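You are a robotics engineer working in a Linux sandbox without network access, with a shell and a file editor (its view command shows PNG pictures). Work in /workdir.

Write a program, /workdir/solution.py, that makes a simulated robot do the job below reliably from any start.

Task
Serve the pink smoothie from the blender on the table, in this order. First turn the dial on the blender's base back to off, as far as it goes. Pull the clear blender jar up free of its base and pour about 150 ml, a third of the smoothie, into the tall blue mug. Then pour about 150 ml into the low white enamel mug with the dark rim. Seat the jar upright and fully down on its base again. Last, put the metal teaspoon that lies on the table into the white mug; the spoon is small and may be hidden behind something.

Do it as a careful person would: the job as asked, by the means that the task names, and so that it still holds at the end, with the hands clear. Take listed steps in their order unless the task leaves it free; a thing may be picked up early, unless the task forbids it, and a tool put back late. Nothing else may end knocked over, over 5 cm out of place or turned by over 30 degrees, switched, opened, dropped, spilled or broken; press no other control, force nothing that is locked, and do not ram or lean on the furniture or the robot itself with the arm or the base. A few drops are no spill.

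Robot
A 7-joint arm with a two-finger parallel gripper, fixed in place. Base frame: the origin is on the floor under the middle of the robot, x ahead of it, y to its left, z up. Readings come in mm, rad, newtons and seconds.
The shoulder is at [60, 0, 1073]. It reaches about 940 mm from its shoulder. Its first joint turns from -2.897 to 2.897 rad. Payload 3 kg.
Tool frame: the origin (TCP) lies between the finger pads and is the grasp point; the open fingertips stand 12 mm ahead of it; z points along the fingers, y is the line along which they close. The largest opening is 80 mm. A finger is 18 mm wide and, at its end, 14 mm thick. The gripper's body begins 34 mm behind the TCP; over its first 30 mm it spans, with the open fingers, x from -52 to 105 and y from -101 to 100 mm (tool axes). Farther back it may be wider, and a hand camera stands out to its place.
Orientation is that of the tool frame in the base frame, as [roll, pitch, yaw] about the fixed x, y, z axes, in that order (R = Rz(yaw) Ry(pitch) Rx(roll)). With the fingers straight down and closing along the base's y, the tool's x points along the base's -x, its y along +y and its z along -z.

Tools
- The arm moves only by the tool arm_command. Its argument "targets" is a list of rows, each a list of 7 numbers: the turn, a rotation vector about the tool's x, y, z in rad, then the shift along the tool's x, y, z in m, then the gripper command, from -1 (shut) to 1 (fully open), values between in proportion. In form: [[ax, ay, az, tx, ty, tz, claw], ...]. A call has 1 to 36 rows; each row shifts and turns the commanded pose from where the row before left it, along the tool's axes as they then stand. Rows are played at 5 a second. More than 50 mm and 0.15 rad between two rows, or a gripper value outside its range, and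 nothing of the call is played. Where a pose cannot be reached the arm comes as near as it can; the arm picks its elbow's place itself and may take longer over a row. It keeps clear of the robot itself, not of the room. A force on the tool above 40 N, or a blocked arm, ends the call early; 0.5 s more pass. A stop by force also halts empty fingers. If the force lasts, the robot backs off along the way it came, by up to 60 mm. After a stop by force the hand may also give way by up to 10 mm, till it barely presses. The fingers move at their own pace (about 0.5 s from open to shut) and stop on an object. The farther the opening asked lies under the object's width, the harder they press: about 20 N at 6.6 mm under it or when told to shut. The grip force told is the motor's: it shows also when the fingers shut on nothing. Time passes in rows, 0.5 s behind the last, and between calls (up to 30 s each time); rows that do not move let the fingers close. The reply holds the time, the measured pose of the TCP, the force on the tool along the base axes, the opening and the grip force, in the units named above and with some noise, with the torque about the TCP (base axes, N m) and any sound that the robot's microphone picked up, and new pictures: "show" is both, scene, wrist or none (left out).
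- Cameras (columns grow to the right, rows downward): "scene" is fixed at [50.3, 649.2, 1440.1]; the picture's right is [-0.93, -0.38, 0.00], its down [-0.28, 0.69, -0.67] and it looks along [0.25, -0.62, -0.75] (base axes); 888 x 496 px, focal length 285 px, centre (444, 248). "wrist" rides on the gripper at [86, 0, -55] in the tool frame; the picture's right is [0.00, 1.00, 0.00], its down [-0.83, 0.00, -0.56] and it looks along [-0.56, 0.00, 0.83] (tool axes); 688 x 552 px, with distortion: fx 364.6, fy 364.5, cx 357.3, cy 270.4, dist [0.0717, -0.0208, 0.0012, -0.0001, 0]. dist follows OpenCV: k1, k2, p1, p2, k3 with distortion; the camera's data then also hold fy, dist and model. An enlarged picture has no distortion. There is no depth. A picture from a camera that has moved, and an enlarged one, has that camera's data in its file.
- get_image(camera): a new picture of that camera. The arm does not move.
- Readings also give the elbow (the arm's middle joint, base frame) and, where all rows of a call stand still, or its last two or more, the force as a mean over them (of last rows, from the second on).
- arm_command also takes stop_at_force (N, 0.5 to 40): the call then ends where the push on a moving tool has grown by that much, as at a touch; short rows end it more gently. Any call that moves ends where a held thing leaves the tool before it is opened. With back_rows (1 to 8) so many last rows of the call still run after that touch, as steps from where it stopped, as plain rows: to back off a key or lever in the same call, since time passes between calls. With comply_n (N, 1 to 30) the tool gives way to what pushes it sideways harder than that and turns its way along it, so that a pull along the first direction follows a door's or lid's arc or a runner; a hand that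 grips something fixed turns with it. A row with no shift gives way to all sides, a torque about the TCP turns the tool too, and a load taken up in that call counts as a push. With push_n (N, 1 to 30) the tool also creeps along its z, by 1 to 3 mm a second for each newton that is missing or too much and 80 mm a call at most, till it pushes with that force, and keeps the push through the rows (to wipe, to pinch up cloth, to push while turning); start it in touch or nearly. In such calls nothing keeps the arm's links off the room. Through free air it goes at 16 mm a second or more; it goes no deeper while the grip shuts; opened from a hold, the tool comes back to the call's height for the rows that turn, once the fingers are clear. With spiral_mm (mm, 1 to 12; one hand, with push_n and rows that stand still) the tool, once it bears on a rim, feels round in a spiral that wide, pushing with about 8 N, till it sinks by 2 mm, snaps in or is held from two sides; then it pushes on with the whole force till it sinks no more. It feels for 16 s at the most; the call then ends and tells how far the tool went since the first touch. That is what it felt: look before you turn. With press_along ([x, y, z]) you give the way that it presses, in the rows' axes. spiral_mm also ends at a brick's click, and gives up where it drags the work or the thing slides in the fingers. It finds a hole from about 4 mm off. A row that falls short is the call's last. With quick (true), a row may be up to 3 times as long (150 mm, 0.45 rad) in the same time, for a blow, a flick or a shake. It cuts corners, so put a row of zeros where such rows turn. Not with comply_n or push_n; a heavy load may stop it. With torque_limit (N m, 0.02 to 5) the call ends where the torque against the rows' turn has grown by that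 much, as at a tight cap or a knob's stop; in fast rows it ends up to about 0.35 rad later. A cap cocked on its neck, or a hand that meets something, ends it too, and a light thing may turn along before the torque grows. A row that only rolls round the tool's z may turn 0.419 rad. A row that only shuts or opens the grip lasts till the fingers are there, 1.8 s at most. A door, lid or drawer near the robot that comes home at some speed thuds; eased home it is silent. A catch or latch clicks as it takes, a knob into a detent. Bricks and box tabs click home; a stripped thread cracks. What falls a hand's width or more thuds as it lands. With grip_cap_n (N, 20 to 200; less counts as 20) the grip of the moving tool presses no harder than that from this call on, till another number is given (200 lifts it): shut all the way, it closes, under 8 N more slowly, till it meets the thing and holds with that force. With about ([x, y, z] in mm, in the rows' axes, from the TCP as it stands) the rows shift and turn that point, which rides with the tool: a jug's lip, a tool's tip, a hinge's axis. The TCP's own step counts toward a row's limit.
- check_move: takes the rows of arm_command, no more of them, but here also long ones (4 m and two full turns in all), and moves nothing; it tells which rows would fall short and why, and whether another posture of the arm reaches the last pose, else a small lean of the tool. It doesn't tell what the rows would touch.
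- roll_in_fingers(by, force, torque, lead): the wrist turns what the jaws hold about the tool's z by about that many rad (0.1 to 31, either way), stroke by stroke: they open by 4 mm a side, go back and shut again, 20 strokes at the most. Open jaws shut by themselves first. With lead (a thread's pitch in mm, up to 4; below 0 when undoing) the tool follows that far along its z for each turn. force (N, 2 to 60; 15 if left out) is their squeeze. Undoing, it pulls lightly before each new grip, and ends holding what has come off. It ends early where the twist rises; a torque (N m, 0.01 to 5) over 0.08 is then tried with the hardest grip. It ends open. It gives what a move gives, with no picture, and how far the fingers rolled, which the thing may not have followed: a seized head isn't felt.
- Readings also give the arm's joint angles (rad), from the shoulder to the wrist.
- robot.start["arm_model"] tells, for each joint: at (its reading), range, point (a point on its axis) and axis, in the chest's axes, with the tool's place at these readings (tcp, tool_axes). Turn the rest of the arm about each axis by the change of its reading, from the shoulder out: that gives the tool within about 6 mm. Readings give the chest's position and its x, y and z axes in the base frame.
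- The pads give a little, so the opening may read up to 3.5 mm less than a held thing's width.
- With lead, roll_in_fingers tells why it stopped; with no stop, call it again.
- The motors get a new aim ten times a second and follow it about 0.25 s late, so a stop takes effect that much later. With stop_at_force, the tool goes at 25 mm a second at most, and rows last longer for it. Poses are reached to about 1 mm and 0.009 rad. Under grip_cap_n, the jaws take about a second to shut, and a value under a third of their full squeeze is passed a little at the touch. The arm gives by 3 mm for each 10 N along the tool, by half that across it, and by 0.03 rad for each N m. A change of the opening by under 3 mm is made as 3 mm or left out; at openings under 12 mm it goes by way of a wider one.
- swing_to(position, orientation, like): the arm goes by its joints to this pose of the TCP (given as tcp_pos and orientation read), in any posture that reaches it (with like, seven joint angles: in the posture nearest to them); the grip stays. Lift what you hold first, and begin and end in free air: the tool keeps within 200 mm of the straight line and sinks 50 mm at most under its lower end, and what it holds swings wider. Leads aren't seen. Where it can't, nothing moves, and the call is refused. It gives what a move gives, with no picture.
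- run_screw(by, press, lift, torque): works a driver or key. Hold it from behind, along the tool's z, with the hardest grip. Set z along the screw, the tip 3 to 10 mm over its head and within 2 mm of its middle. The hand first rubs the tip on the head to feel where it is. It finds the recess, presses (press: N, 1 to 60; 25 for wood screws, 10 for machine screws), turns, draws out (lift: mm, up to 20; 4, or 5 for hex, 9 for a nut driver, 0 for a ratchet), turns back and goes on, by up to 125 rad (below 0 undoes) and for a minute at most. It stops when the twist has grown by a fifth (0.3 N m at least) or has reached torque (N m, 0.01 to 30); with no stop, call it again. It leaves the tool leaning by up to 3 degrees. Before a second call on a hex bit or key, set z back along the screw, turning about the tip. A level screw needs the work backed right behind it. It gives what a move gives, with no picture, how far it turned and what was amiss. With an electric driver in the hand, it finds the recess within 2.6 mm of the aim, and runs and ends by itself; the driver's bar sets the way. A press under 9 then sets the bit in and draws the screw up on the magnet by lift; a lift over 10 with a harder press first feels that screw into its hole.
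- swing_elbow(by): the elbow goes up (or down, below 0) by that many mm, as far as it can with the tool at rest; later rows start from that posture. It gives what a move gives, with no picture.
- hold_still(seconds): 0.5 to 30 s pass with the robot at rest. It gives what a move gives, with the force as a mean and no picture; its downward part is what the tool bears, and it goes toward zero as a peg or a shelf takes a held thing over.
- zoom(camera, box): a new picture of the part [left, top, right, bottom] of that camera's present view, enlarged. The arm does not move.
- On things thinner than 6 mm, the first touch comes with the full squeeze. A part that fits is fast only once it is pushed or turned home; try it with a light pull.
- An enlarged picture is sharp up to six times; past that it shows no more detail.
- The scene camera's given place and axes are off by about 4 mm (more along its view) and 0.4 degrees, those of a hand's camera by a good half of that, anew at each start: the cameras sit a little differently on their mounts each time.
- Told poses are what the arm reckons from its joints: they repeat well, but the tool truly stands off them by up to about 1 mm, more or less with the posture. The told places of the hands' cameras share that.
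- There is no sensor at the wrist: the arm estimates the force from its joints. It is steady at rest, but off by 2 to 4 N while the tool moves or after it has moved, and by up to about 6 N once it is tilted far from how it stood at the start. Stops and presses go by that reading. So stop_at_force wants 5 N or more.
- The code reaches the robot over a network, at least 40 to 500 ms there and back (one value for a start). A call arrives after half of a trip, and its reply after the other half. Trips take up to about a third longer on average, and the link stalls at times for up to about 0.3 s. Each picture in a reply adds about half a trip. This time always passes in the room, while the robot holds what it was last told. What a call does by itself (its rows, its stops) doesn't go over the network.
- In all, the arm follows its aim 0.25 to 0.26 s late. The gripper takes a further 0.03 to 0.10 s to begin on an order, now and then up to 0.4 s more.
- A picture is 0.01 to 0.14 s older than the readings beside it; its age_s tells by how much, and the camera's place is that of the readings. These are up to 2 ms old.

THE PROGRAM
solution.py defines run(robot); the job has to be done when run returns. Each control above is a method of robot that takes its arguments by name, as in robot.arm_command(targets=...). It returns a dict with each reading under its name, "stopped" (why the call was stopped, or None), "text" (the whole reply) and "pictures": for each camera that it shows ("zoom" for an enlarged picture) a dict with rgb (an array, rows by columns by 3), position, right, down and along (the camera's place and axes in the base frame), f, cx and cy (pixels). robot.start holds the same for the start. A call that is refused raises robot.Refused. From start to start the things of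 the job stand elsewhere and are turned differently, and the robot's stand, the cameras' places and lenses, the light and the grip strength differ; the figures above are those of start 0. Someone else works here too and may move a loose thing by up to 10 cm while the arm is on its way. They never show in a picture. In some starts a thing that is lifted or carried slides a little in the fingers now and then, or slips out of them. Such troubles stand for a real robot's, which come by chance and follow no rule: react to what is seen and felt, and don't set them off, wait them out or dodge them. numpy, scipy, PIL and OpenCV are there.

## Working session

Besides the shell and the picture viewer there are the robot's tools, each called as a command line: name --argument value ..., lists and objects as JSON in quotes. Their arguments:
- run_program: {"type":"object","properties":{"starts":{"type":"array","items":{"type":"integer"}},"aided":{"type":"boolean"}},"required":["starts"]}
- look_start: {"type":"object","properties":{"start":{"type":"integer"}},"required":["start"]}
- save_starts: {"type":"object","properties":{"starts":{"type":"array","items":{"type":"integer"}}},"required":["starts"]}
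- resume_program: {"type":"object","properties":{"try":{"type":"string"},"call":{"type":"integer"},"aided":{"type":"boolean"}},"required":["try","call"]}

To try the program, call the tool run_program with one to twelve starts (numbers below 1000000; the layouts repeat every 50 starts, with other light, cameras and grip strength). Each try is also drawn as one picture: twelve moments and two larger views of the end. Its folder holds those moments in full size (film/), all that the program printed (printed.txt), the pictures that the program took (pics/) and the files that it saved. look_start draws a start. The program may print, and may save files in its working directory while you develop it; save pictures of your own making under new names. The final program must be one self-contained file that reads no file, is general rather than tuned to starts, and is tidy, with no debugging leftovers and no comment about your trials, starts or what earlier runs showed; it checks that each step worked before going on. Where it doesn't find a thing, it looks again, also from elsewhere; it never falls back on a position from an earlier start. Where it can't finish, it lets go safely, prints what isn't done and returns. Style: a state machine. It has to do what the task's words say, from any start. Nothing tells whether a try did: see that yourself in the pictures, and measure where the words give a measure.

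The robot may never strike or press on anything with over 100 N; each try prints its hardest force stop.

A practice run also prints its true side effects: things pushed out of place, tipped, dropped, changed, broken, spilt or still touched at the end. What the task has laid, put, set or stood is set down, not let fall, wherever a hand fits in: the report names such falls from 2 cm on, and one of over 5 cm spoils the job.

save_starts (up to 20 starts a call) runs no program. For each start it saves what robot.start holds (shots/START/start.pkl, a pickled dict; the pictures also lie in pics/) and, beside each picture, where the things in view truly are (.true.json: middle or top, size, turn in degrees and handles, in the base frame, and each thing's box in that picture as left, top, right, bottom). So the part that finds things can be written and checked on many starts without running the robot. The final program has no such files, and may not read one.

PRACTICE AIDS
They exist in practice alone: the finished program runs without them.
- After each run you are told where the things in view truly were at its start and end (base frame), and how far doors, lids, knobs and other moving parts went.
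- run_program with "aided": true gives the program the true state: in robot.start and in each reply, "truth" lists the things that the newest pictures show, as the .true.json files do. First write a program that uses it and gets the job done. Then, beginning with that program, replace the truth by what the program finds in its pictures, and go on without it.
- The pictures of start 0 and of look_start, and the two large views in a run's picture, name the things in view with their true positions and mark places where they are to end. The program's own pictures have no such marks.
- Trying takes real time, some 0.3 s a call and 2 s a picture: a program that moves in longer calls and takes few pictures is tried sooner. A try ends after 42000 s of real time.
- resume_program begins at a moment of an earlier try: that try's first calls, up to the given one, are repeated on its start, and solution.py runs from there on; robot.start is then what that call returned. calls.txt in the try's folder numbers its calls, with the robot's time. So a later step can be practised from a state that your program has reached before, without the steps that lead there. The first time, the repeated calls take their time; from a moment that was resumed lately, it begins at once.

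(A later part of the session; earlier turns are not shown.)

```bash
cd /workdir; cat src/p75_spoon.py
```

```text
# ---------------------------------------------------------------- handling the spoon

SPOON_PLACES = {-35: 0, -20: 1.5, -50: 3}  # along the handle, each with the cost of a pinch there
SPOON_GRIPS = list(product(SPOON_PLACES, (0, 8, 16, 30, 42), (1, -1)))  # as for spoon_pinch
FLAT = 'flat things',


class Spoon:
    """Takes the spoon from the table and stands it in the white mug."""

    def __init__(self, table):
        self.table, self.arm, self.room = table, table.arm, table.room
        self.grips = []  # those with which there is room to put it into the mug
        self.barred = set()  # those that have failed where it lies now
        self.tried_at = None
        self.grip, self.path = None, None  # by which it was taken
        self.hemmed_in = False  # there was no way to it, so the hand feels its way through a narrower one

    @property
    def held(self):
        return self.grip is not None and self.arm.width > 1

    @property
    def need(self):
        """The room that the hand needs near the spoon."""
        return -2 if self.hemmed_in else 5

    def minding_clutter(self):
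        return nullcontext() if self.hemmed_in else self.table.minding_clutter(self.table.spoon[0])

    def drop_paths(self, grip):
        """Paths that stand the spoon in the mug with the fingertips over the rim."""
        slopes = [slope for slope in (54, 62, 70, 78) if (70 - grip[0]) * np.sin(np.radians(slope)) > 87]
        return [spoon_drop_path(self.table.white, way, slope, grip) for way in range(0, 360, 30) for slope in slopes]

    def low_carry(self, posture, grip):
        """A path from a posture low over the table to the mug, and the path into it; None if there is no room."""
        arm, start = self.arm, [part[0] for part in self.arm.kin.tool_pose(posture[None])]
        aside = heading(bearing((start[0] + self.table.white.at) / 2 - self.table.blender))
        bows = 0 * UP, UP * 50, aside * 50, aside * 50 + UP * 100, aside * 110
        plans = list(product(self.drop_paths(grip), bows))
        carries, which = [bowed_path(start, drop[0], bow) for drop, bow in plans], np.arange(len(plans))
        with arm.loaded(spoon_load(grip)):
            on_way, traces = arm.rehearse(np.tile(posture, (len(plans), 1)), carries, which)
        with arm.loaded(NO_LOAD):
            margin = np.minimum(on_way - 5, arm.rehearse(traces[:, -1], [drop for drop, _ in plans], which)[0])
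        costs = [np.linalg.norm(bow) / 30 + np.linalg.norm(offset(start, drop[0])[0]) for drop, bow in plans]
        best = np.argmin(costs + 60 / np.clip(margin, 0.1, 40))
        return (carries[best], plans[best][0]) if margin[best] > 8 else None

    def go_to_pick(self):
        """Goes over the spoon in a posture that suits the pinch and the way on; gives the grip, or None."""
        arm, (at, way) = self.arm, self.table.spoon
        grips = [grip for grip in self.grips if grip not in self.barred]
        if not grips:
            return None
        which, margin, traces = arm.options([spoon_pick_path(at, way, grip) for grip in grips], FLAT, 24)
        costs = np.array([SPOON_PLACES[place] + abs(lean - 15) / 15 for place, lean, _ in grips])[which]
        fit = [k for k in np.argsort(costs + 60 / np.clip(margin, 1, 30)) if margin[k] > self.need]
        for k in fit[:10] + fit[10::3][:20]:
            costs[k] -= 5 * bool(self.low_carry(traces[k, 0], grips[which[k]]))
        choice = arm.take(which, margin, traces, costs, self.need)
        return None if choice is None else grips[choice]

    def pick(self):
        """Pinches the handle by its edges and lifts the spoon; tells whether there was room to do so."""
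        arm = self.arm
        if self.barred and apart(self.tried_at, self.table.spoon[0]) > 20:
            self.barred.clear()
        self.tried_at = self.table.spoon[0]
        self.grips = [grip for grip in SPOON_GRIPS if arm.options(self.drop_paths(grip), tries=4)[1].max() > 10]
        if not self.grips:
            raise Trouble('the white mug is out of reach')
        with self.minding_clutter():
            grip = self.go_to_pick()
        if grip is None:
            return False
        high, near, pinch = self.path = spoon_pick_path(*self.table.spoon, grip)
        arm.opening = 30
        with arm.way_back(high):
            stopped = arm.follow([near], stop_at_force=12)
            if stopped:
                self.barred |= {grip} if stopped == FELL_SHORT else {g for g in self.grips if g[2] == grip[2]}
                raise Trouble(stopped)
            arm.move([moved(pinch, UP * 5)], stop_at_force=10)
            if arm.touch(pinch) > 4:
                raise Trouble('the fingers met something over the table')
            arm.follow([moved(arm.pose, UP * 0.7)])
            low = arm.pose
            if not 4.5 < arm.grip(0) < 12 or arm.follow([near], speed=40, rest=3) or arm.width < 4.5:
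                arm.follow([moved(low, UP * 3)], speed=40)
                arm.grip(30)
                self.barred |= {g for g in self.grips if g[0] <= grip[0]}  # the handle lies lower toward its end
                raise Trouble('the spoon does not lie flat between the fingers')
        self.grip, arm.load = grip, spoon_load(grip)
        arm.follow([high], speed=100)
        return True

    def drags(self, place):
        """Shifts and spins about a place on the spoon that take it over bare table to more room, each with a cost."""
        at, way = self.table.spoon
        spot, spins = at + heading(way) * place, range(-70, 71, 35) if place == SPOON_BOWL else [0]
        moves = np.array([[x, y, spin] for x, y, _ in grid(0 * UP, 160, 10).reshape(-1, 3) for spin in spins])
        shifts, spins = moves * [1, 1, 0], moves[:, 2]

        def placed(spheres, share):
            return spot + shifts[:, None] * share + (spheres[:, :3] - X * place) @ turn(UP, -(way + spins * share))

        swath = np.stack([placed(SPOON_SKIN, share) for share in np.linspace(0, 1, 7)], 1)
        gaps = self.room.to_things(swath) - SPOON_SKIN[:, 3]
        free = gaps.min((1, 2)) > min(gaps[0, 0].min() - 2, 3)
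        odd = self.table.litter_map(spot, 20, self.table.spoon_marks)(swath)
        hands = [in_tool(np.vstack([HAND_SKIN, WRIST_SKIN]), spoon_pinch(*grip)) for grip in self.grips]
        room = np.max([(self.room.to_things(placed(hand, 1)) - hand[:, 3]).min(1) for hand in hands], 0)
        size = apart(shifts, 0 * UP) + np.abs(spins) / 2
        cost = size + 1500 * odd[:, -1].max(1) + 200 * odd.max((1, 2))
        cost += np.interp(room, (-40, 5, 15, 30), (500, 300, 60, 0))
        fit = free & (room > min(room[size.argmin()] + 5, 25)) & (size > 15) & (odd[:, -1].max(1) < 0.2)
        drags = [(move * [1, 1, 0], move[2], -score) for move, score in peaks(moves[fit], -cost[fit], -np.inf, 30, 20)]
        return [(shift, spin, cost + 300 * (not self.can_pick(spot + shift - heading(way + spin) * place, way + spin)))
                for shift, spin, cost in drags]

    def can_pick(self, at, way):
        return self.arm.options([spoon_pick_path(at, way, grip) for grip in self.grips], FLAT, 6)[1].max() > 10

    def go_over(self, place):
        """Goes to the start of a drag by a place on the spoon; gives its path, or None if there is no room."""
        arm, (at, way) = self.arm, self.table.spoon
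        spot = at + heading(way) * place
        hands = [(way + skew, lean, side) for skew in range(0, 360, 15) for lean in (0, 12, 25, 35, 45)
                 for side in (1, -1) if place == SPOON_BOWL or lean == 0 or abs(skew % 180 - 90) > 20]
        margin = arm.options([spoon_drag_path(spot, 0 * UP, 0, *hand)[:3] for hand in hands], FLAT, 6)[1]
        margin = margin.reshape(len(hands), -1).max(1)
        plans = list(product(self.drags(place), [hands[k] for k in np.argsort(-margin)[:24] if margin[k] > self.need]))
        paths = [spoon_drag_path(spot, shift, spin, *hand) for (shift, spin, _), hand in plans]
        choice = arm.go_to_start(paths, [drag[2] / 20 for drag, _ in plans], FLAT, self.need)
        if choice is None:
            return None
        shift, spin, _ = plans[choice][0]
        self.table.spoon = spot + shift - heading(way + spin) * place, way + spin
        return paths[choice]

    def drag(self):
        """Draws the spoon out of a tight spot with the shut fingertips; tells whether there was room to do so."""
        arm = self.arm
        self.barred.clear()
        with self.minding_clutter():
            path = next(filter(None, map(self.go_over, (SPOON_BOWL, 0, -25, -45, -58))), None)
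        if path is None:
            return False
        high, near, press, there, clear = path
        arm.grip(0)
        with arm.way_back(high):
            arm.move([near], stop_at_force=12)
            if not 1.5 < arm.touch(press, 6) < 17:
                raise Trouble('the fingers missed the spoon')
        lift = UP * (arm.pose[0][2] - press[0][2] - 1.5)
        arm.follow([moved(press, lift)])
        arm.follow([moved(there, lift)], spin=20, stop_at_force=18)
        arm.move([moved(arm.pose, clear[0] - there[0])], speed=100)
        self.hemmed_in = False
        return True

    def carry(self):
        """Takes the spoon over the mug, low over the table if there is room; gives the path into the mug."""
        arm, plan = self.arm, self.low_carry(self.arm.joints, self.grip)
        if plan:
            arm.move(plan[0])
            return plan[1]
        paths = self.drop_paths(self.grip)
        with arm.loaded(NO_LOAD):
            options = arm.options(paths, tries=24)
        choice = arm.take(*options, need=5)
        if choice is None:
            raise Trouble('there is no room to put the spoon in')
        return paths[choice]

    def put_in(self, wary):
        arm, mug = self.arm, self.table.white
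        if not self.held:
            raise Trouble('the spoon slipped out')
        high, near, down, clear = self.carry()
        with arm.way_back(high):
            arm.move([near], stop_at_force=12)
            if wary and glimpse_mug(arm.close_up(mug.top, 70), mug) < 0.12:
                raise Trouble('the white mug does not show under the spoon')
        arm.follow([down], speed=15, stop_at_force=7)
        self.let_go()
        arm.follow([backed(arm.pose, 30), clear], speed=80)

    def let_go(self):
        self.arm.grip(28)
        self.grip, self.arm.load = None, NO_LOAD

    def lay_back(self):
        """Lays a spoon that is still in the hand back where it lay."""
        if self.held and self.arm.go_to_start([self.path], ignore=FLAT, need=-20, tries=40) is not None:
            high, near, pinch = self.path
            self.arm.follow([near], speed=80)
            self.arm.touch(moved(pinch, UP))
            self.let_go()
            self.arm.follow([high], speed=100)
```

```bash
cd /workdir; cat src/p70_jar.py
```

```text
# ---------------------------------------------------------------- handling the jar

SERVING = 150.0  # ml
FIRM_HOLD = np.array([PINCH[2] + 0.3, DEPTH + 0.5, 0, 0, 0, 0])


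class Jar:
    """Grips, lifts, pours and seats the jar.

    The pinch alone cannot bear the jar's weight on the long lever of its handle. So the jar is first tipped on its
    seat till the handle's lower corner rests on the hand's body, and it stays propped so while it is carried.
    """

    def __init__(self, table):
        self.table, self.arm, self.room = table, table.arm, table.room
        self.seat = None  # the place of its foot when it is fully down
        self.nudge = 0.0  # how far past its seat it is aimed, after its foot has caught on the collar
        self.stands = None  # how it stands on the base, as for jar_on_base
        self.hold = FIRM_HOLD  # how it hangs in the hand, as for jar_in_hand
        self.lean = None  # of the tool, at the grip
        self.trail = []  # the stances by which it came from over its seat
        self.gripped = False
        self.seated = True

    @property
    def held(self):
        return self.gripped and self.arm.width > 9

    @property
    def nearly_lost(self):
        return self.hold[1] > 7

    @property
    def slant(self):
        return np.hypot(*self.stands[1:3])

    @property
    def in_collar(self):
        return self.slant < 3.2

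    @property
    def in_hand(self):
        return squared(jar_in_hand(self.hold))

    @property
    def stance(self):
        (at, facing), (foot, axes) = self.arm.pose, self.in_hand
        return stance_of((at + facing @ foot, facing @ axes))

    @property
    def base(self):
        return self.table.blender + UP * SEAT

    def pour_room(self, mug, start, postures, ways):
        """The room left when pouring into a mug from a stance, for each posture and each way."""
        onset, last = (tilt_that_keeps(self.table.smoothie - poured) for poured in (0, 2 * SERVING))
        paths = []
        for way in ways:
            stances = [start] + pour_stances(mug, way, onset, last)
            paths.append([holding(carried(stance), self.in_hand)
                          for stance in stances_through(stances[:2], 5) + stances_through(stances[1:], 2)])
        with self.room.without('jar'), self.arm.loaded(in_tool(JAR_SKIN, self.in_hand)):
            which = np.tile(np.arange(len(ways)), len(postures))
            margin, _ = self.arm.rehearse(np.repeat(postures, len(ways), 0), paths, which, (mug.name,))
        return margin.reshape(len(postures), -1)

    def go_beside(self, mugs):
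        """Goes to the handle's side, in a posture that leaves room to lift the jar and to serve these mugs."""
        way, leans, self.hold = self.table.jar_way, (16, 24), FIRM_HOLD
        paths = [lift_path(self.base, way, lean) for lean in leans]
        options = self.arm.options(paths, ('jar',), 60)
        which, margin, traces = (part[np.argsort(-options[1])[:20]] for part in options)
        (at, facing), (foot, axes) = paths[0][-1], self.in_hand
        start = stance_of((at + facing @ foot, facing @ axes))
        for mug in mugs:
            margin = np.minimum(margin, self.pour_room(mug, start, traces[:, -1], way + np.arange(-70, 101, 10)).max(1))
        choice = self.arm.take(which, margin, traces, 100 / np.clip(margin, 1, 30))
        if choice is None:
            raise Trouble('there is no room to take the jar')
        self.lean = leans[choice]

    def look(self, earlier=()):
        """Finds how the jar stands on its base, from one more picture; gives the pictures."""
        pictures, way = [*earlier, self.arm.close_up(self.base + UP * 150, 130)], self.table.jar_way
        guesses = [((way, 0, 0, 0, 0), (6, 0.3, 0.3, 3, 3))]
        if not self.seated:
            guesses.append(((way, 5, 0, 0, 0), (6, 7, 4, 7, 7)))
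        stands, quality = max((sight_on_base(pictures, self.base, *guess, self.arm.rng) for guess in guesses),
                              key=lambda fit: fit[1])
        if quality < 0.35:
            raise Trouble('the jar does not stand as expected')
        self.stands = stands
        self.table.note_jar(stands[0])
        return pictures

    def pinch_pose(self):
        way, tilt = self.stands[:2]
        return pinching(jar_on_base(self.base, self.stands), PINCH, way, min(self.lean, 46 - tilt))

    def grip(self, mugs):
        arm, table = self.arm, self.table
        self.go_beside(mugs)
        if table.jar_views:
            table.jar_views.append(arm.close_up(self.base + UP * 150, 160))
            way = spot_jar_handle(table.jar_views, table.blender)
            if abs(wrap(way - table.jar_way)) > 10:
                raise Trouble('the handle points another way')
        beside, pictures = arm.pose, self.look()
        table.jar_views = []
        before = moved(self.pinch_pose(), heading(table.jar_way) * -45)
        arm.opening = 44
        with arm.way_back(before, beside):
            arm.move([before], speed=100, spin=25)
            arm.move([self.pinch_pose()], stop_at_force=10)
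            self.look(pictures)
            arm.move([self.pinch_pose()], stop_at_force=10)
            if not 12 < arm.grip(0) < 19:
                arm.grip(44)
                raise Trouble('the fingers missed the handle')
        if self.seat is None:
            self.seat = jar_on_base(self.base, self.stands)[0]
        self.gripped = True

    def raise_up(self):
        way, tilt = self.stands[:2]
        at, facing = self.arm.pose
        first, *path = lift_path(self.seat, way, np.degrees(np.arcsin(facing[2, 2])), max(tilt, 0))[2:]
        *tipping, lifted = (moved(pose, at - first[0]) for pose in path)
        self.seated, self.trail = False, []
        self.arm.move(tipping, speed=25, spin=12)
        self.arm.move([lifted], speed=30)
        self.trail = [self.stance]
        self.room.put('jar')

    def check_hold(self):
        """Looks how the jar hangs in the hand; tells whether it still hangs as it was gripped."""
        (at, facing), (foot, axes) = self.arm.pose, self.in_hand
        picture = self.arm.close_up(at + facing @ (foot + axes[:, 2] * 185), 105)
        hold, quality = sight_in_hand(picture, self.hold, (6, 5, 2, 8, 1.2, 0.5), self.arm.rng)
        if quality < 0.25 or not self.held:
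            raise Trouble('the jar is not in the hand as expected')
        firm = np.abs(hold - FIRM_HOLD)[:2].max() < 5
        if firm:
            hold, _ = sight_in_hand(picture, np.r_[FIRM_HOLD[:2], hold[2:]], (0.7, 2, 2, 3, 1, 0.5), self.arm.rng)
        self.hold = hold
        return firm

    def carry(self, stances, parts=4, **pace):
        legs = stances_through([self.stance, *stances], parts)
        self.arm.move([holding(carried(stance), self.in_hand) for stance in legs], **pace)
        if not self.held:
            raise Trouble('the jar left the hand')

    def carry_back(self):
        """Stops any flow, and takes the jar back over its seat."""
        stance, safe_tilt = self.stance, tilt_that_keeps(self.table.smoothie) - 8
        if stance[4] > safe_tilt:
            rise = 15 + lip_rise(stance[4]) - lip_rise(safe_tilt)
            self.carry([np.r_[stance[:2], stance[2] + max(rise, 0), stance[3], safe_tilt]], 1, speed=60, spin=12)
        self.carry(self.trail[::-1])
        del self.trail[1:]

    def sight_mug(self, mug):
        """Makes sure through the jar that the mug still stands where it was seen."""
        found = self.table.spot_mug(self.arm.close_up(mug.top, 170), mug, mug.at, 115, 0.15, tinted=True)
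        if not any(apart(at, mug.at) < 10 and quality > 0.9 * found[0][1] for at, quality in found):
            raise Trouble(f'the {mug.name} mug is no longer there')

    def pour(self, mug):
        table = self.table
        onset, last = (tilt_that_keeps(table.smoothie - poured) for poured in (0, SERVING - mug.served))
        start = self.stance
        ways = start[3] + np.arange(-70, 101, 5)
        margin = self.pour_room(mug, start, self.arm.joints[None], ways)[0]
        if margin.max() < 5:
            raise Trouble(f'there is no room to pour into the {mug.name} mug')
        margin = np.minimum(margin, np.convolve(np.clip(margin, -20, 35), np.ones(3) / 3, 'same'))
        way = ways[np.argmax(margin - 0.05 * np.abs(ways - start[3]))]
        high, look, ready, *_ = pour_stances(mug, way, onset, last)
        self.trail.append(high)
        self.carry([high, look])
        self.sight_mug(mug)
        if not self.check_hold():
            raise Trouble('the jar slid in the fingers')
        self.carry([ready], 1, speed=100, spin=15)
        self.tip(mug, way, onset, last)
        self.carry_back()

    def tip(self, mug, way, onset, last):
        """Tips the jar over the mug in ever smaller steps, since what has run out cannot be taken back."""
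        mug.stained = True
        for short in (1.5, 0, 0, 0):
            if not self.check_hold():
                raise Trouble('the jar slid in the fingers')
            if self.stance[4] > last - 0.3:
                break
            self.carry([over_mug(mug, way, last - short, onset)], 1, speed=30, spin=4, rest=0 if short else 4)
        self.arm.call('hold_still', seconds=2.5)
        poured = self.table.smoothie - kept_at(self.stance[4])
        mug.served, self.table.smoothie = mug.served + poured, self.table.smoothie - poured

    def set_down(self):
        """Lowers the jar's far edge into the collar and lets the jar tip back till it stands."""
        arm, way = self.arm, self.table.jar_way
        if self.trail:
            self.carry_back()
        with suppress(Trouble):
            self.check_hold()
        foot, axes = hold = self.in_hand
        propped = propped_lean(*self.hold[:2]) + self.hold[2]
        tilt = np.clip(propped - 34.5, 18, LIFT_TILT)
        seat = self.seat + heading(way) * self.nudge
        path = rocking_path(seat, way, (UP * 3 - foot) @ axes, (tilt, 0), (propped - tilt, self.lean + 4))
        tipped = holding(rocked(seat, way, tilt), hold)
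        if self.trail:
            arm.move([moved(tipped, heading(way) * -3 + UP * 25)], speed=60, spin=15)
        self.trail = []
        arm.follow([moved(tipped, UP * 4)], stop_at_force=15)
        arm.follow(path[1:], spin=12, stop_at_force=20)
        self.look()
        if not self.in_collar:
            self.nudge += 2.5 if self.stands[1] > 0 else -2.5

    def let_sink(self):
        """Lets the jar that has slipped, and leans on the hand, sink back onto its seat."""
        self.arm.grip(44)
        path = lift_path(self.seat, self.table.jar_way, self.lean)[:1:-1]
        self.arm.follow([pose for pose in path if pose[0][2] < self.arm.pose[0][2] + 2], spin=12, stop_at_force=25)

    def release(self):
        way = self.table.jar_way
        self.arm.grip(44)
        self.gripped = False
        self.table.note_jar(way)
        before, beside = moved(self.arm.pose, heading(way) * -50), lift_path(self.base, way, 0)[0]
        self.arm.move([before, beside], speed=60, spin=25)
        self.look()
        self.seated = self.slant < 1.3
```

```bash
cd /workdir; cat src/p80_job.py src/p60_look.py
```

```text
# ---------------------------------------------------------------- the job

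class State(Enum):
    FIND_BLENDER = auto()
    FIND_MUGS = auto()
    READ_DIAL = auto()
    MAKE_ROOM = auto()
    TURN_DIAL = auto()
    RETURN_MUGS = auto()
    FIND_HANDLE = auto()
    GRIP_JAR = auto()
    LIFT_JAR = auto()
    POUR = auto()
    SEAT_JAR = auto()
    RELEASE_JAR = auto()
    CHECK_SERVINGS = auto()
    PICK_SPOON = auto()
    DRAG_SPOON = auto()
    FREE_SPOON = auto()
    PLACE_SPOON = auto()
    FIND_WHITE_MUG = auto()
    CHECK_SPOON = auto()
    GIVE_UP = auto()
    END = auto()


# Where the job goes on after trouble in a state; other states are simply tried again.
AFTER_TROUBLE = {
    State.READ_DIAL: State.FIND_BLENDER,
    State.MAKE_ROOM: State.FIND_MUGS,
    State.TURN_DIAL: State.FIND_MUGS,
    State.GRIP_JAR: State.FIND_HANDLE,
    State.LIFT_JAR: State.SEAT_JAR,
    State.POUR: State.SEAT_JAR,
    State.RELEASE_JAR: State.FIND_HANDLE,
    State.DRAG_SPOON: State.PICK_SPOON,
    State.FREE_SPOON: State.PICK_SPOON,
    State.PLACE_SPOON: State.FIND_WHITE_MUG,
    State.GIVE_UP: State.END,
}
MOST_VISITS = 12
SIDES = (-45, 45), (-80, 5, 80), (-110, -25, 60)  # from which the blender is viewed, in turn
NEAR_DIAL = 'blender', 'flat things'  # what the hand comes close to while it turns the dial
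HAND_ROOM = 12  # left between the hand and a mug while the dial is turned


class Job:
    """One method for each state; each gives the next state."""

    def __init__(self, robot):
        self.room = Room()
        self.arm = Arm(robot, self.room)
        self.table = Table(self.arm)
        self.jar = Jar(self.table)
        self.spoon = Spoon(self.table)
        self.visits = Counter()
        self.dial_off = False
        self.spoon_in_mug = False

    @property
    def thirsty(self):
        return [mug for mug in self.table.mugs if mug.served < 0.75 * SERVING]

    def find_blender(self):
        sides = SIDES[(self.visits[State.FIND_BLENDER] - 1) % 3]
        known = [] if self.table.blender is None else [self.table.blender]
        for guess in chain(known, self.table.blender_guesses()):
            if self.table.look_at_blender(guess, sides):
                return State.FIND_MUGS
        raise Trouble('the blender is not in sight')

    def find_mugs(self):
        for mug in self.table.mugs[::-1]:
            self.table.find_mug(mug)
        return State.READ_DIAL

    def read_dial(self):
        self.table.read_dial()
        self.dial_off = self.visits[State.TURN_DIAL] > 0 and self.table.dial_angle < 7
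        return State.RETURN_MUGS if self.dial_off else State.MAKE_ROOM

    def dial_paths(self):
        return [dial_path(self.table.dial, self.table.dial_angle, slope) for slope in (48, 55)]

    def make_room(self):
        """Sets aside a mug that stands where the hand has to go to turn the dial."""
        arm, room = self.arm, self.room
        if arm.options(self.dial_paths(), NEAR_DIAL, 30)[1].max() > HAND_ROOM + 2:
            return State.TURN_DIAL
        with room.without('blue'), room.without('white'):
            _, margin, traces = arm.options(self.dial_paths(), NEAR_DIAL, 30)
        if margin.max() < HAND_ROOM + 2:
            raise Trouble('the dial is out of reach')
        hand = arm.kin.spheres(traces[margin.argmax()])[:, arm.kin.hand]
        hand = np.column_stack([hand.reshape(-1, 3), np.tile(arm.kin.radii[arm.kin.hand], len(hand))])
        gaps = [(to_cylinders(hand[:, :3], room.things[mug.name]) - hand[:, 3]).min() for mug in self.table.mugs]
        self.set_aside(self.table.mugs[np.argmin(gaps)], hand)
        return State.MAKE_ROOM

    def set_aside(self, mug, spheres):
        """Takes a mug to a bare place that is clear of some spheres."""
        if not any(self.shift_mug(mug, goal, lift, 10) for goal, lift in self.table.parking_places(mug, spheres)):
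            raise Trouble(f'there is no place for the {mug.name} mug')

    def shift_mug(self, mug, goal, lift, need):
        """Takes a mug by its rim to a goal, just over the table; tells whether there was room to do so."""
        arm = self.arm
        grips = [(way, side) for way, side in product(arm.rng.uniform(0, 20) + np.arange(0, 360, 20), (1, -1))
                 if mug.handle is None or abs(wrap(way - mug.handle)) > 55]
        paths = [mug_path(mug, goal, *grip, lift) for grip in grips]
        choice = arm.go_to_start(paths, ignore=(mug.name,), need=need, tries=16)
        if choice is None:
            return False
        mug.at = self.table.confirm_mug(mug)
        _, pinch, lifted, over_goal, there, clear = mug_path(mug, goal, *grips[choice], lift)
        arm.opening = 30
        try:
            arm.move([moved(pinch, UP * 24)], speed=80)
            self.table.confirm_mug(mug)
            arm.move([pinch], stop_at_force=10)
            if not 2.5 < arm.grip(0) < 10:
                raise Trouble('the fingers missed the rim')
            if mug.home is None:
                mug.home, mug.lift = mug.at, lift
            arm.move([lifted], speed=40)
            with arm.way_back(lifted, pinch):
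                arm.move([over_goal], stop_at_force=9)
            arm.touch(moved(there, -UP), 20)
        finally:
            arm.grip(30)
            arm.follow([moved(arm.pose, UP * 70)], speed=100)
        mug.at = goal
        self.table.note_mug(mug)
        self.table.find_mug(mug)
        return True

    def turn_dial(self):
        """Pushes the tail of the dial's ridge round with the shut fingers, till the dial meets its stop."""
        arm, paths = self.arm, self.dial_paths()
        choice = arm.go_to_start(paths, ignore=NEAR_DIAL, need=HAND_ROOM, tries=30)
        if choice is None:
            raise Trouble('there is no room to turn the dial')
        far, near, start, *arc = paths[choice]
        _, up, out = self.table.dial[1].T
        arm.grip(0)
        try:
            arm.move([near], speed=70)
            arm.move([start], stop_at_force=10)
            arm.follow(arc, speed=6, rest=2, stop_at_force=5 + 5 * self.visits[State.TURN_DIAL])
        finally:
            loose = moved(arm.pose, turn(out, 90) @ up * 4)
            arm.follow([loose, moved(loose, out * 25 + UP * 20), far], speed=50)
        return State.READ_DIAL

    def return_mugs(self):
        for mug in self.table.mugs:
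            if mug.home is not None:
                self.table.find_mug(mug)
                if apart(mug.at, mug.home) > 12 and not self.shift_mug(mug, mug.home, mug.lift, 3):
                    raise Trouble(f'there is no room to put the {mug.name} mug back')
                if apart(mug.at, mug.home) > 12:
                    raise Trouble(f'the {mug.name} mug is not back in its place')
                mug.home = None
        return State.END if self.spoon_in_mug else State.GRIP_JAR

    def find_handle(self):
        self.table.find_jar_handle(SIDES[self.visits[State.FIND_HANDLE] % 3])
        return State.GRIP_JAR

    def grip_jar(self):
        for mug in self.thirsty:
            self.table.find_mug(mug)
        self.jar.grip(self.thirsty)
        return State.LIFT_JAR

    def lift_jar(self):
        self.jar.raise_up()
        if not self.jar.check_hold():
            raise Trouble('the jar slid in the fingers')
        return State.POUR if self.thirsty else State.SEAT_JAR

    def pour(self):
        self.jar.pour(self.thirsty[0])
        return State.POUR if self.thirsty else State.SEAT_JAR

    def seat_jar(self):
        jar = self.jar
        if jar.held:
            jar.set_down()
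            if jar.in_collar:
                return State.RELEASE_JAR
            if not jar.nearly_lost:
                return State.LIFT_JAR
        jar.let_sink()
        return State.RELEASE_JAR

    def release_jar(self):
        self.jar.release()
        return State.CHECK_SERVINGS if self.jar.seated and not self.thirsty else State.GRIP_JAR

    def check_servings(self):
        for mug in self.table.mugs:
            self.table.find_mug(mug)
            measured = self.table.measure_serving(mug)
            if measured is not None:
                self.table.smoothie += (mug.served - measured) / 2  # the error may lie in either reckoning
                mug.served = measured
        return State.GRIP_JAR if self.thirsty else State.PICK_SPOON

    def pick_spoon(self):
        self.table.find_spoon()
        return State.PLACE_SPOON if self.spoon.pick() else State.DRAG_SPOON

    def drag_spoon(self):
        if self.spoon.drag():
            return State.PICK_SPOON
        self.spoon.hemmed_in = not self.spoon.hemmed_in
        return State.PICK_SPOON if self.spoon.hemmed_in else State.FREE_SPOON

    def free_spoon(self):
        """Sets the blue mug aside where it hems the spoon in."""
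        at, blue = self.table.spoon[0], self.table.blue
        if apart(at, blue.at) > 170:
            raise Trouble('there is no room to take the spoon')
        self.set_aside(blue, np.array([[*(at + UP * 60), 110]]))
        return State.PICK_SPOON

    def place_spoon(self):
        self.spoon.put_in(wary=self.visits[State.PLACE_SPOON] % 2 == 1)  # the fingers may hide the mug
        return State.CHECK_SPOON

    def find_white_mug(self):
        if not self.spoon.held:
            self.spoon.let_go()
            return State.CHECK_SPOON
        self.table.find_mug(self.table.white)
        return State.PLACE_SPOON

    def check_spoon(self):
        self.table.find_mug(self.table.white)
        self.spoon_in_mug = metal_in_smoothie(self.table.close_view, self.table.white) > 25
        if not self.spoon_in_mug:
            return State.PICK_SPOON
        self.room.put('spoon', (self.table.white.at, 85, 60, 135))
        return State.RETURN_MUGS

    def give_up(self):
        """Puts down what the hand holds, and puts back a mug that was set aside."""
        self.spoon.lay_back()
        if self.jar.gripped:
            self.seat_jar()
            self.jar.release()
        self.return_mugs()
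        return State.END

    def undone(self):
        steps = [('turn the dial off', self.dial_off)]
        steps += [(f'fill the {mug.name} mug', mug not in self.thirsty) for mug in self.table.mugs]
        steps += [(f'put the {mug.name} mug back', mug.home is None) for mug in self.table.mugs]
        steps += [('seat the jar', self.jar.seated), ('put the spoon into the white mug', self.spoon_in_mug)]
        return [step for step, done in steps if not done]


def run(robot):
    job, state = Job(robot), State.FIND_BLENDER
    while state is not State.END:
        job.visits[state] += 1
        if job.visits[state] > MOST_VISITS:
            state = State.GIVE_UP
        try:
            state = getattr(job, state.name.lower())()
        except (Trouble, robot.Refused) as trouble:
            print(f'{state.name}: {trouble}')
            state = AFTER_TROUBLE.get(state, state)
    undone = job.undone()
    print(', '.join(f'{mug.served:.0f} ml in the {mug.name} mug' for mug in job.table.mugs))
    print('Not done: ' + ', '.join(undone) if undone else 'The smoothie is served.')

# ---------------------------------------------------------------- looking round

class Table:
    """What is known of the things on the table, and the looks that tell it."""

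    def __init__(self, arm):
        self.arm, self.room = arm, arm.room
        self.blender = None  # the foot of its axis
        self.smoothie = None  # ml in the jar
        self.knobs = []  # ways that the dial may face
        self.dial, self.dial_angle = None, None
        self.jar_way, self.jar_views = None, []
        self.blue = Mug('blue', height=125, radius=39, bore=34.3, floor=5, handle_width=10)
        self.white = Mug('white', height=80, radius=43, bore=39, floor=3, handle_width=12.6)
        self.mugs = self.blue, self.white
        self.spoon = None  # its middle, and the way its bowl points
        self.spoon_marks = []  # cylinders round wherever it has been seen
        self.views = []  # the latest overviews
        self.wide_view, self.close_view = None, None  # of the thing that was last looked at

    @property
    def front(self):
        """The way from the blender to the robot."""
        return bearing(-self.blender)

    def note_blender(self, dial_way):
        at = self.blender
        self.room.put('blender', *[(at + heading(dial_way + k) * 50, 48, 0, 62) for k in (45, 135, 225, 315)],
                      (at, 83, 0, 85), (at, 72, 0, 108), (at, 65, 0, 156), (at + heading(dial_way) * 86, 20, 40, 82))
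        self.room.clear_ground('blender', at, 95)
        self.room.clear_ground('dial', at + heading(dial_way) * 150, 110)

    def note_jar(self, way):
        at, self.jar_way = self.blender, way
        self.room.put('jar', (at, 66, SEAT, 300), (at, 75, 300, SEAT + JAR_HEIGHT),
                      (at - heading(way) * 90, 25, 180, 340))
        self.room.clear_ground('jar', at - heading(way) * 400, 300)

    def note_mug(self, mug):
        handle = [(mug.at, 78)] if mug.handle is None else [(mug.at + heading(mug.handle) * r, 12) for r in (50, 67)]
        self.room.put(mug.name, (mug.at, mug.radius + 1, 0, mug.height), *[(*h, 0, mug.height - 10) for h in handle])
        self.room.clear_ground(mug.name, mug.at, 90)

    def note_spoon(self, at, way):
        self.spoon = at, way
        self.spoon_marks += [(*(at + heading(way) * x)[:2], 17, TABLE, TABLE + 20) for x in SPOON_SKIN[:, 0]]
        self.room.clear_ground('spoon', at, 200)

    def blender_guesses(self):
        """Rough places of the blender: first from where the arm stands, then from a sweep round the robot."""
        def spotted(pictures):
            found = sorted((f for p in pictures for f in spot_smoothie(p)), key=lambda f: -f[1])
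            return [at for at, quality in found if quality > 0.6 and apart(at, UP) < 950][:2]

        yield from spotted([self.arm.picture('scene'), self.arm.picture()])
        for way in (45, -10, 100, -65, 150, -120):
            eyes = [heading(way) * out + UP * (TABLE + 620) for out in (400, 480)]
            if self.arm.aim(heading(way) * 650 + UP * (TABLE + 185), eyes):
                yield from spotted([self.arm.picture()])

    def side_view(self, near, side):
        """A close view of the blender from one side; None if there is no room for it."""
        eyes = [near + heading(bearing(-near) + side + d) * 300 + UP * 520 for d in (0, -15, 15)]
        return self.arm.close_up(near + UP * 190, 210) if self.arm.aim(near + UP * 190, eyes, (0, 1, 1)) else None

    def look_at_blender(self, near, sides):
        """Takes the measure of the blender and its jar from some sides; tells whether it is there."""
        views = []
        for side in sides:
            view = self.side_view(near, side)
            if view:
                found = [at for at, _ in spot_smoothie(view) if apart(at, near) < 130]
                if not found:
                    return False
                near, views = found[0], views + [view]
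        if len(views) < 2:
            return False
        at, level, quality = fit_smoothie(views, near, 45)
        knobs = spot_knob(views, at)
        if quality < 0.25 or not knobs:
            return False
        self.blender, self.smoothie, self.knobs, self.jar_views = at, smoothie_volume(0, level), knobs, views
        self.note_blender(knobs[0])
        self.note_jar(spot_jar_handle(views, at))
        return True

    def find_jar_handle(self, sides):
        self.jar_views += filter(None, (self.side_view(self.blender, side) for side in sides))
        if not self.jar_views:
            raise Trouble('the jar is not in sight')
        self.note_jar(spot_jar_handle(self.jar_views, self.blender))

    def overviews(self, sides, out):
        views = []
        for side in sides:
            spot = self.blender + heading(self.front + side) * out
            if self.arm.aim(spot, [spot + UP * 570 + heading(self.front) * s for s in (1, 60, 120)], (0, 0.5, 1)):
                views.append(self.arm.picture())
        return views

    def search(self, spot, examine):
        """Looks closely at the likeliest places in the last overviews, then in new ones, then in wider ones."""
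        for sides, out in ((None, 0), ((0, -65, 65), 220), ((0, -45, 45, -95, 95, -140, 140), 320)):
            if sides:
                self.views = self.overviews(sides, out)
            found = [(f[0], f[-1]) for view in self.views for f in spot(view)]
            likely = peaks(np.array([at for at, _ in found]), np.array([q for _, q in found]), 0.0, 60)
            if any(examine(at) for at, _ in likely):
                return True
        return False

    def look_down(self, target, height):
        """Sets the camera over a target, or as nearly over it as there is room."""
        eyes = np.vstack([heading(self.front), circle(6) * 70, circle(6) * 130]) + target + UP * height
        return self.arm.aim(target, list(eyes), np.repeat((0, 2, 4), (1, 6, 6)))

    def spot_mug(self, picture, mug, near, reach, least, tinted=False):
        """Sightings of a mug that leave room for the blender and the other mug."""
        others = [other.at for other in self.mugs if other is not mug and other.at is not None]
        return [(at, quality) for at, quality in spot_mug(picture, mug, near, reach, least, tinted)
                if apart(at, self.blender) > 110 and all(apart(at, other) > 60 for other in others)]

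    def look_at_mug(self, mug, near):
        """Takes the measure of a mug from above; tells whether it stands near a place."""
        for _ in range(3):
            if not self.look_down(near + UP * mug.height, 280):
                return False
            wide = self.arm.picture()
            found = self.spot_mug(wide, mug, near, 130, 0.4)
            if not found:
                return False
            near, aimed = found[0][0], near
            if apart(near, aimed) < 30:
                close = self.arm.close_up(near + UP * mug.height, 95)
                found = self.spot_mug(close, mug, near, 12, 0.45)
                if not found:
                    return False
                same = mug.at is not None and apart(mug.at, found[0][0]) < 8
                mug.at = found[0][0]
                handle = find_handle(close, mug)
                mug.handle = mug.handle if handle is None and same else handle
                self.note_mug(mug)
                self.wide_view, self.close_view = wide, close
                return True
        return False

    def confirm_mug(self, mug):
        """Makes sure, from where the hand is, that a mug still stands where it was seen; gives its place."""
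        found = self.spot_mug(self.arm.close_up(mug.top, 70), mug, mug.at, 10, 0.45)
        if not found or apart(found[0][0], mug.at) > 8:
            raise Trouble(f'the {mug.name} mug is no longer there')
        return found[0][0]

    def find_mug(self, mug):
        if mug.at is not None and self.look_at_mug(mug, mug.at):
            return
        if not self.search(lambda view: self.spot_mug(view, mug, self.blender, 520, 0.25),
                           lambda at: self.look_at_mug(mug, at)):
            raise Trouble(f'the {mug.name} mug is not in sight')

    def measure_serving(self, mug):
        """The ml in a mug, from a slanted view; None if that is unclear."""
        slant = 0.55 * 2 * mug.bore / (mug.height - 40)
        eyes = [mug.top + unit(UP + way * min(slant, 0.7)) * 270 for way in circle(12)]
        eyes = [eye for eye in eyes if self.room.in_sight(eye, mug.top, (mug.name,), 40)]
        if not self.arm.aim(mug.top, eyes):
            return None
        picture = self.arm.close_up(mug.top, 70)
        found = self.spot_mug(picture, mug, mug.at, 12, 0.4)
        return fit_serving(picture, replace(mug, at=found[0][0])) if found else None

    def read_dial(self):
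        """Finds the dial's pose and how far it stands from off."""
        for way in self.knobs:
            at = dial_pose(self.blender, way)[0]
            eyes = [(at + turn(heading(way + side - 90), rise) @ heading(way + side) * 340,
                     abs(side) / 20 + abs(rise - 45) / 15) for side in range(-70, 71, 10) for rise in (40, 50, 60, 70)]
            eyes = [eye for eye in eyes if self.room.in_sight(eye[0], at + heading(way) * 6, margin=1)]
            eyes = sorted(eyes, key=lambda eye: eye[1])[:10]
            if eyes and self.arm.aim(at, *zip(*eyes)):
                way, out, angle, quality = fit_dial(self.arm.close_up(at, 60), self.blender, way)
                if quality > 0.5:
                    self.knobs, self.dial, self.dial_angle = [way], dial_pose(self.blender, way, out), angle
                    self.note_blender(way)
                    return
        raise Trouble('the dial is not in sight')

    def litter_map(self, centre, radius, own_parts):
        """A function that tells how little bare the table is within a radius of places, but for a thing's own parts."""
        places = grid(centre, 320, 4)
        odd = spot_litter(*table_behind(self.views + [self.wide_view], self.room, places, centre))
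        odd[to_cylinders(places + UP, own_parts) < 8] = 0
        return map_reader(places, cv2.filter2D(odd, -1, disc(radius / 4) / disc(radius / 4).sum()))

    @contextmanager
    def minding_clutter(self, centre):
        """Keeps clear of the unknown things that the latest pictures show round a place."""
        places = grid(centre + UP * 60, 320, 4)
        pictures = self.views + [self.wide_view]
        patches = spot_clutter(*table_behind(pictures, self.room, places, centre, self.spoon_marks))
        inside, outside = (np.minimum(cv2.distanceTransform(p, cv2.DIST_L2, 5), 100) for p in (patches, 1 - patches))
        self.room.clutter = map_reader(places, 4 * (inside - outside) + 10)
        try:
            yield
        finally:
            self.room.clutter = None

    def parking_places(self, mug, arm_spheres):
        """Bare places for a mug that are clear of the arm at work, the best first, each with the lift it takes."""
        self.find_mug(mug)
        goals = grid(mug.at, 260, 8).reshape(-1, 3)
        ways = mug.at + np.linspace(0.2, 1, 11)[:, None, None] * (goals - mug.at)
        on_way = self.litter_map(mug.at, 48, self.room.things[mug.name][:1])(ways)
        parts = np.array(self.room.things[mug.name])
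        shifted = (goals - mug.at) * [1, 1, 0]
        clear = (to_cylinders(arm_spheres[:, :3] - shifted[:, None], parts) - arm_spheres[:, 3]).min(1)
        with self.minding_clutter(mug.at), self.room.without(mug.name):
            gaps = [self.room.to_things(ways - mug.at + [x, y, TABLE + 50]) - radius for x, y, radius, *_ in parts]
        free = np.min(gaps, (0, 1))
        cost = apart(goals, mug.at) + 2000 * on_way[-1] + 300 * on_way.max(0)
        cost += np.interp(free, (0, 10, 30), (400, 120, 0))
        fit = (clear > 24) & (free > 0) & (on_way[-1] < 0.1)
        return [(goal, 12 if on_way[:, apart(goals, goal).argmin()].max() < 0.08 else 19)
                for goal, _ in peaks(goals[fit], -cost[fit], -np.inf, 40, 14)]

    def look_at_spoon(self, near, least=0.68):
        """Takes the measure of the spoon from above; tells whether it lies near a place."""
        if not self.look_down(near, 330):
            return False
        self.wide_view = self.arm.picture()
        found = spot_spoon(self.arm.close_up(near, 170), near, 170, 0.35)
        for at, way, _ in found[:2]:
            at, way, quality = fit_spoon(self.arm.close_up(at, 95), at, way)
            if quality > least:
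                self.note_spoon(at, way)
                return True
        return False

    def find_spoon(self):
        if self.spoon and self.look_at_spoon(self.spoon[0], 0.61):
            return
        middle = self.blender + heading(self.front) * 100
        if not self.search(lambda view: spot_spoon(view, middle, 420), self.look_at_spoon):
            raise Trouble('the spoon is not in sight')
```

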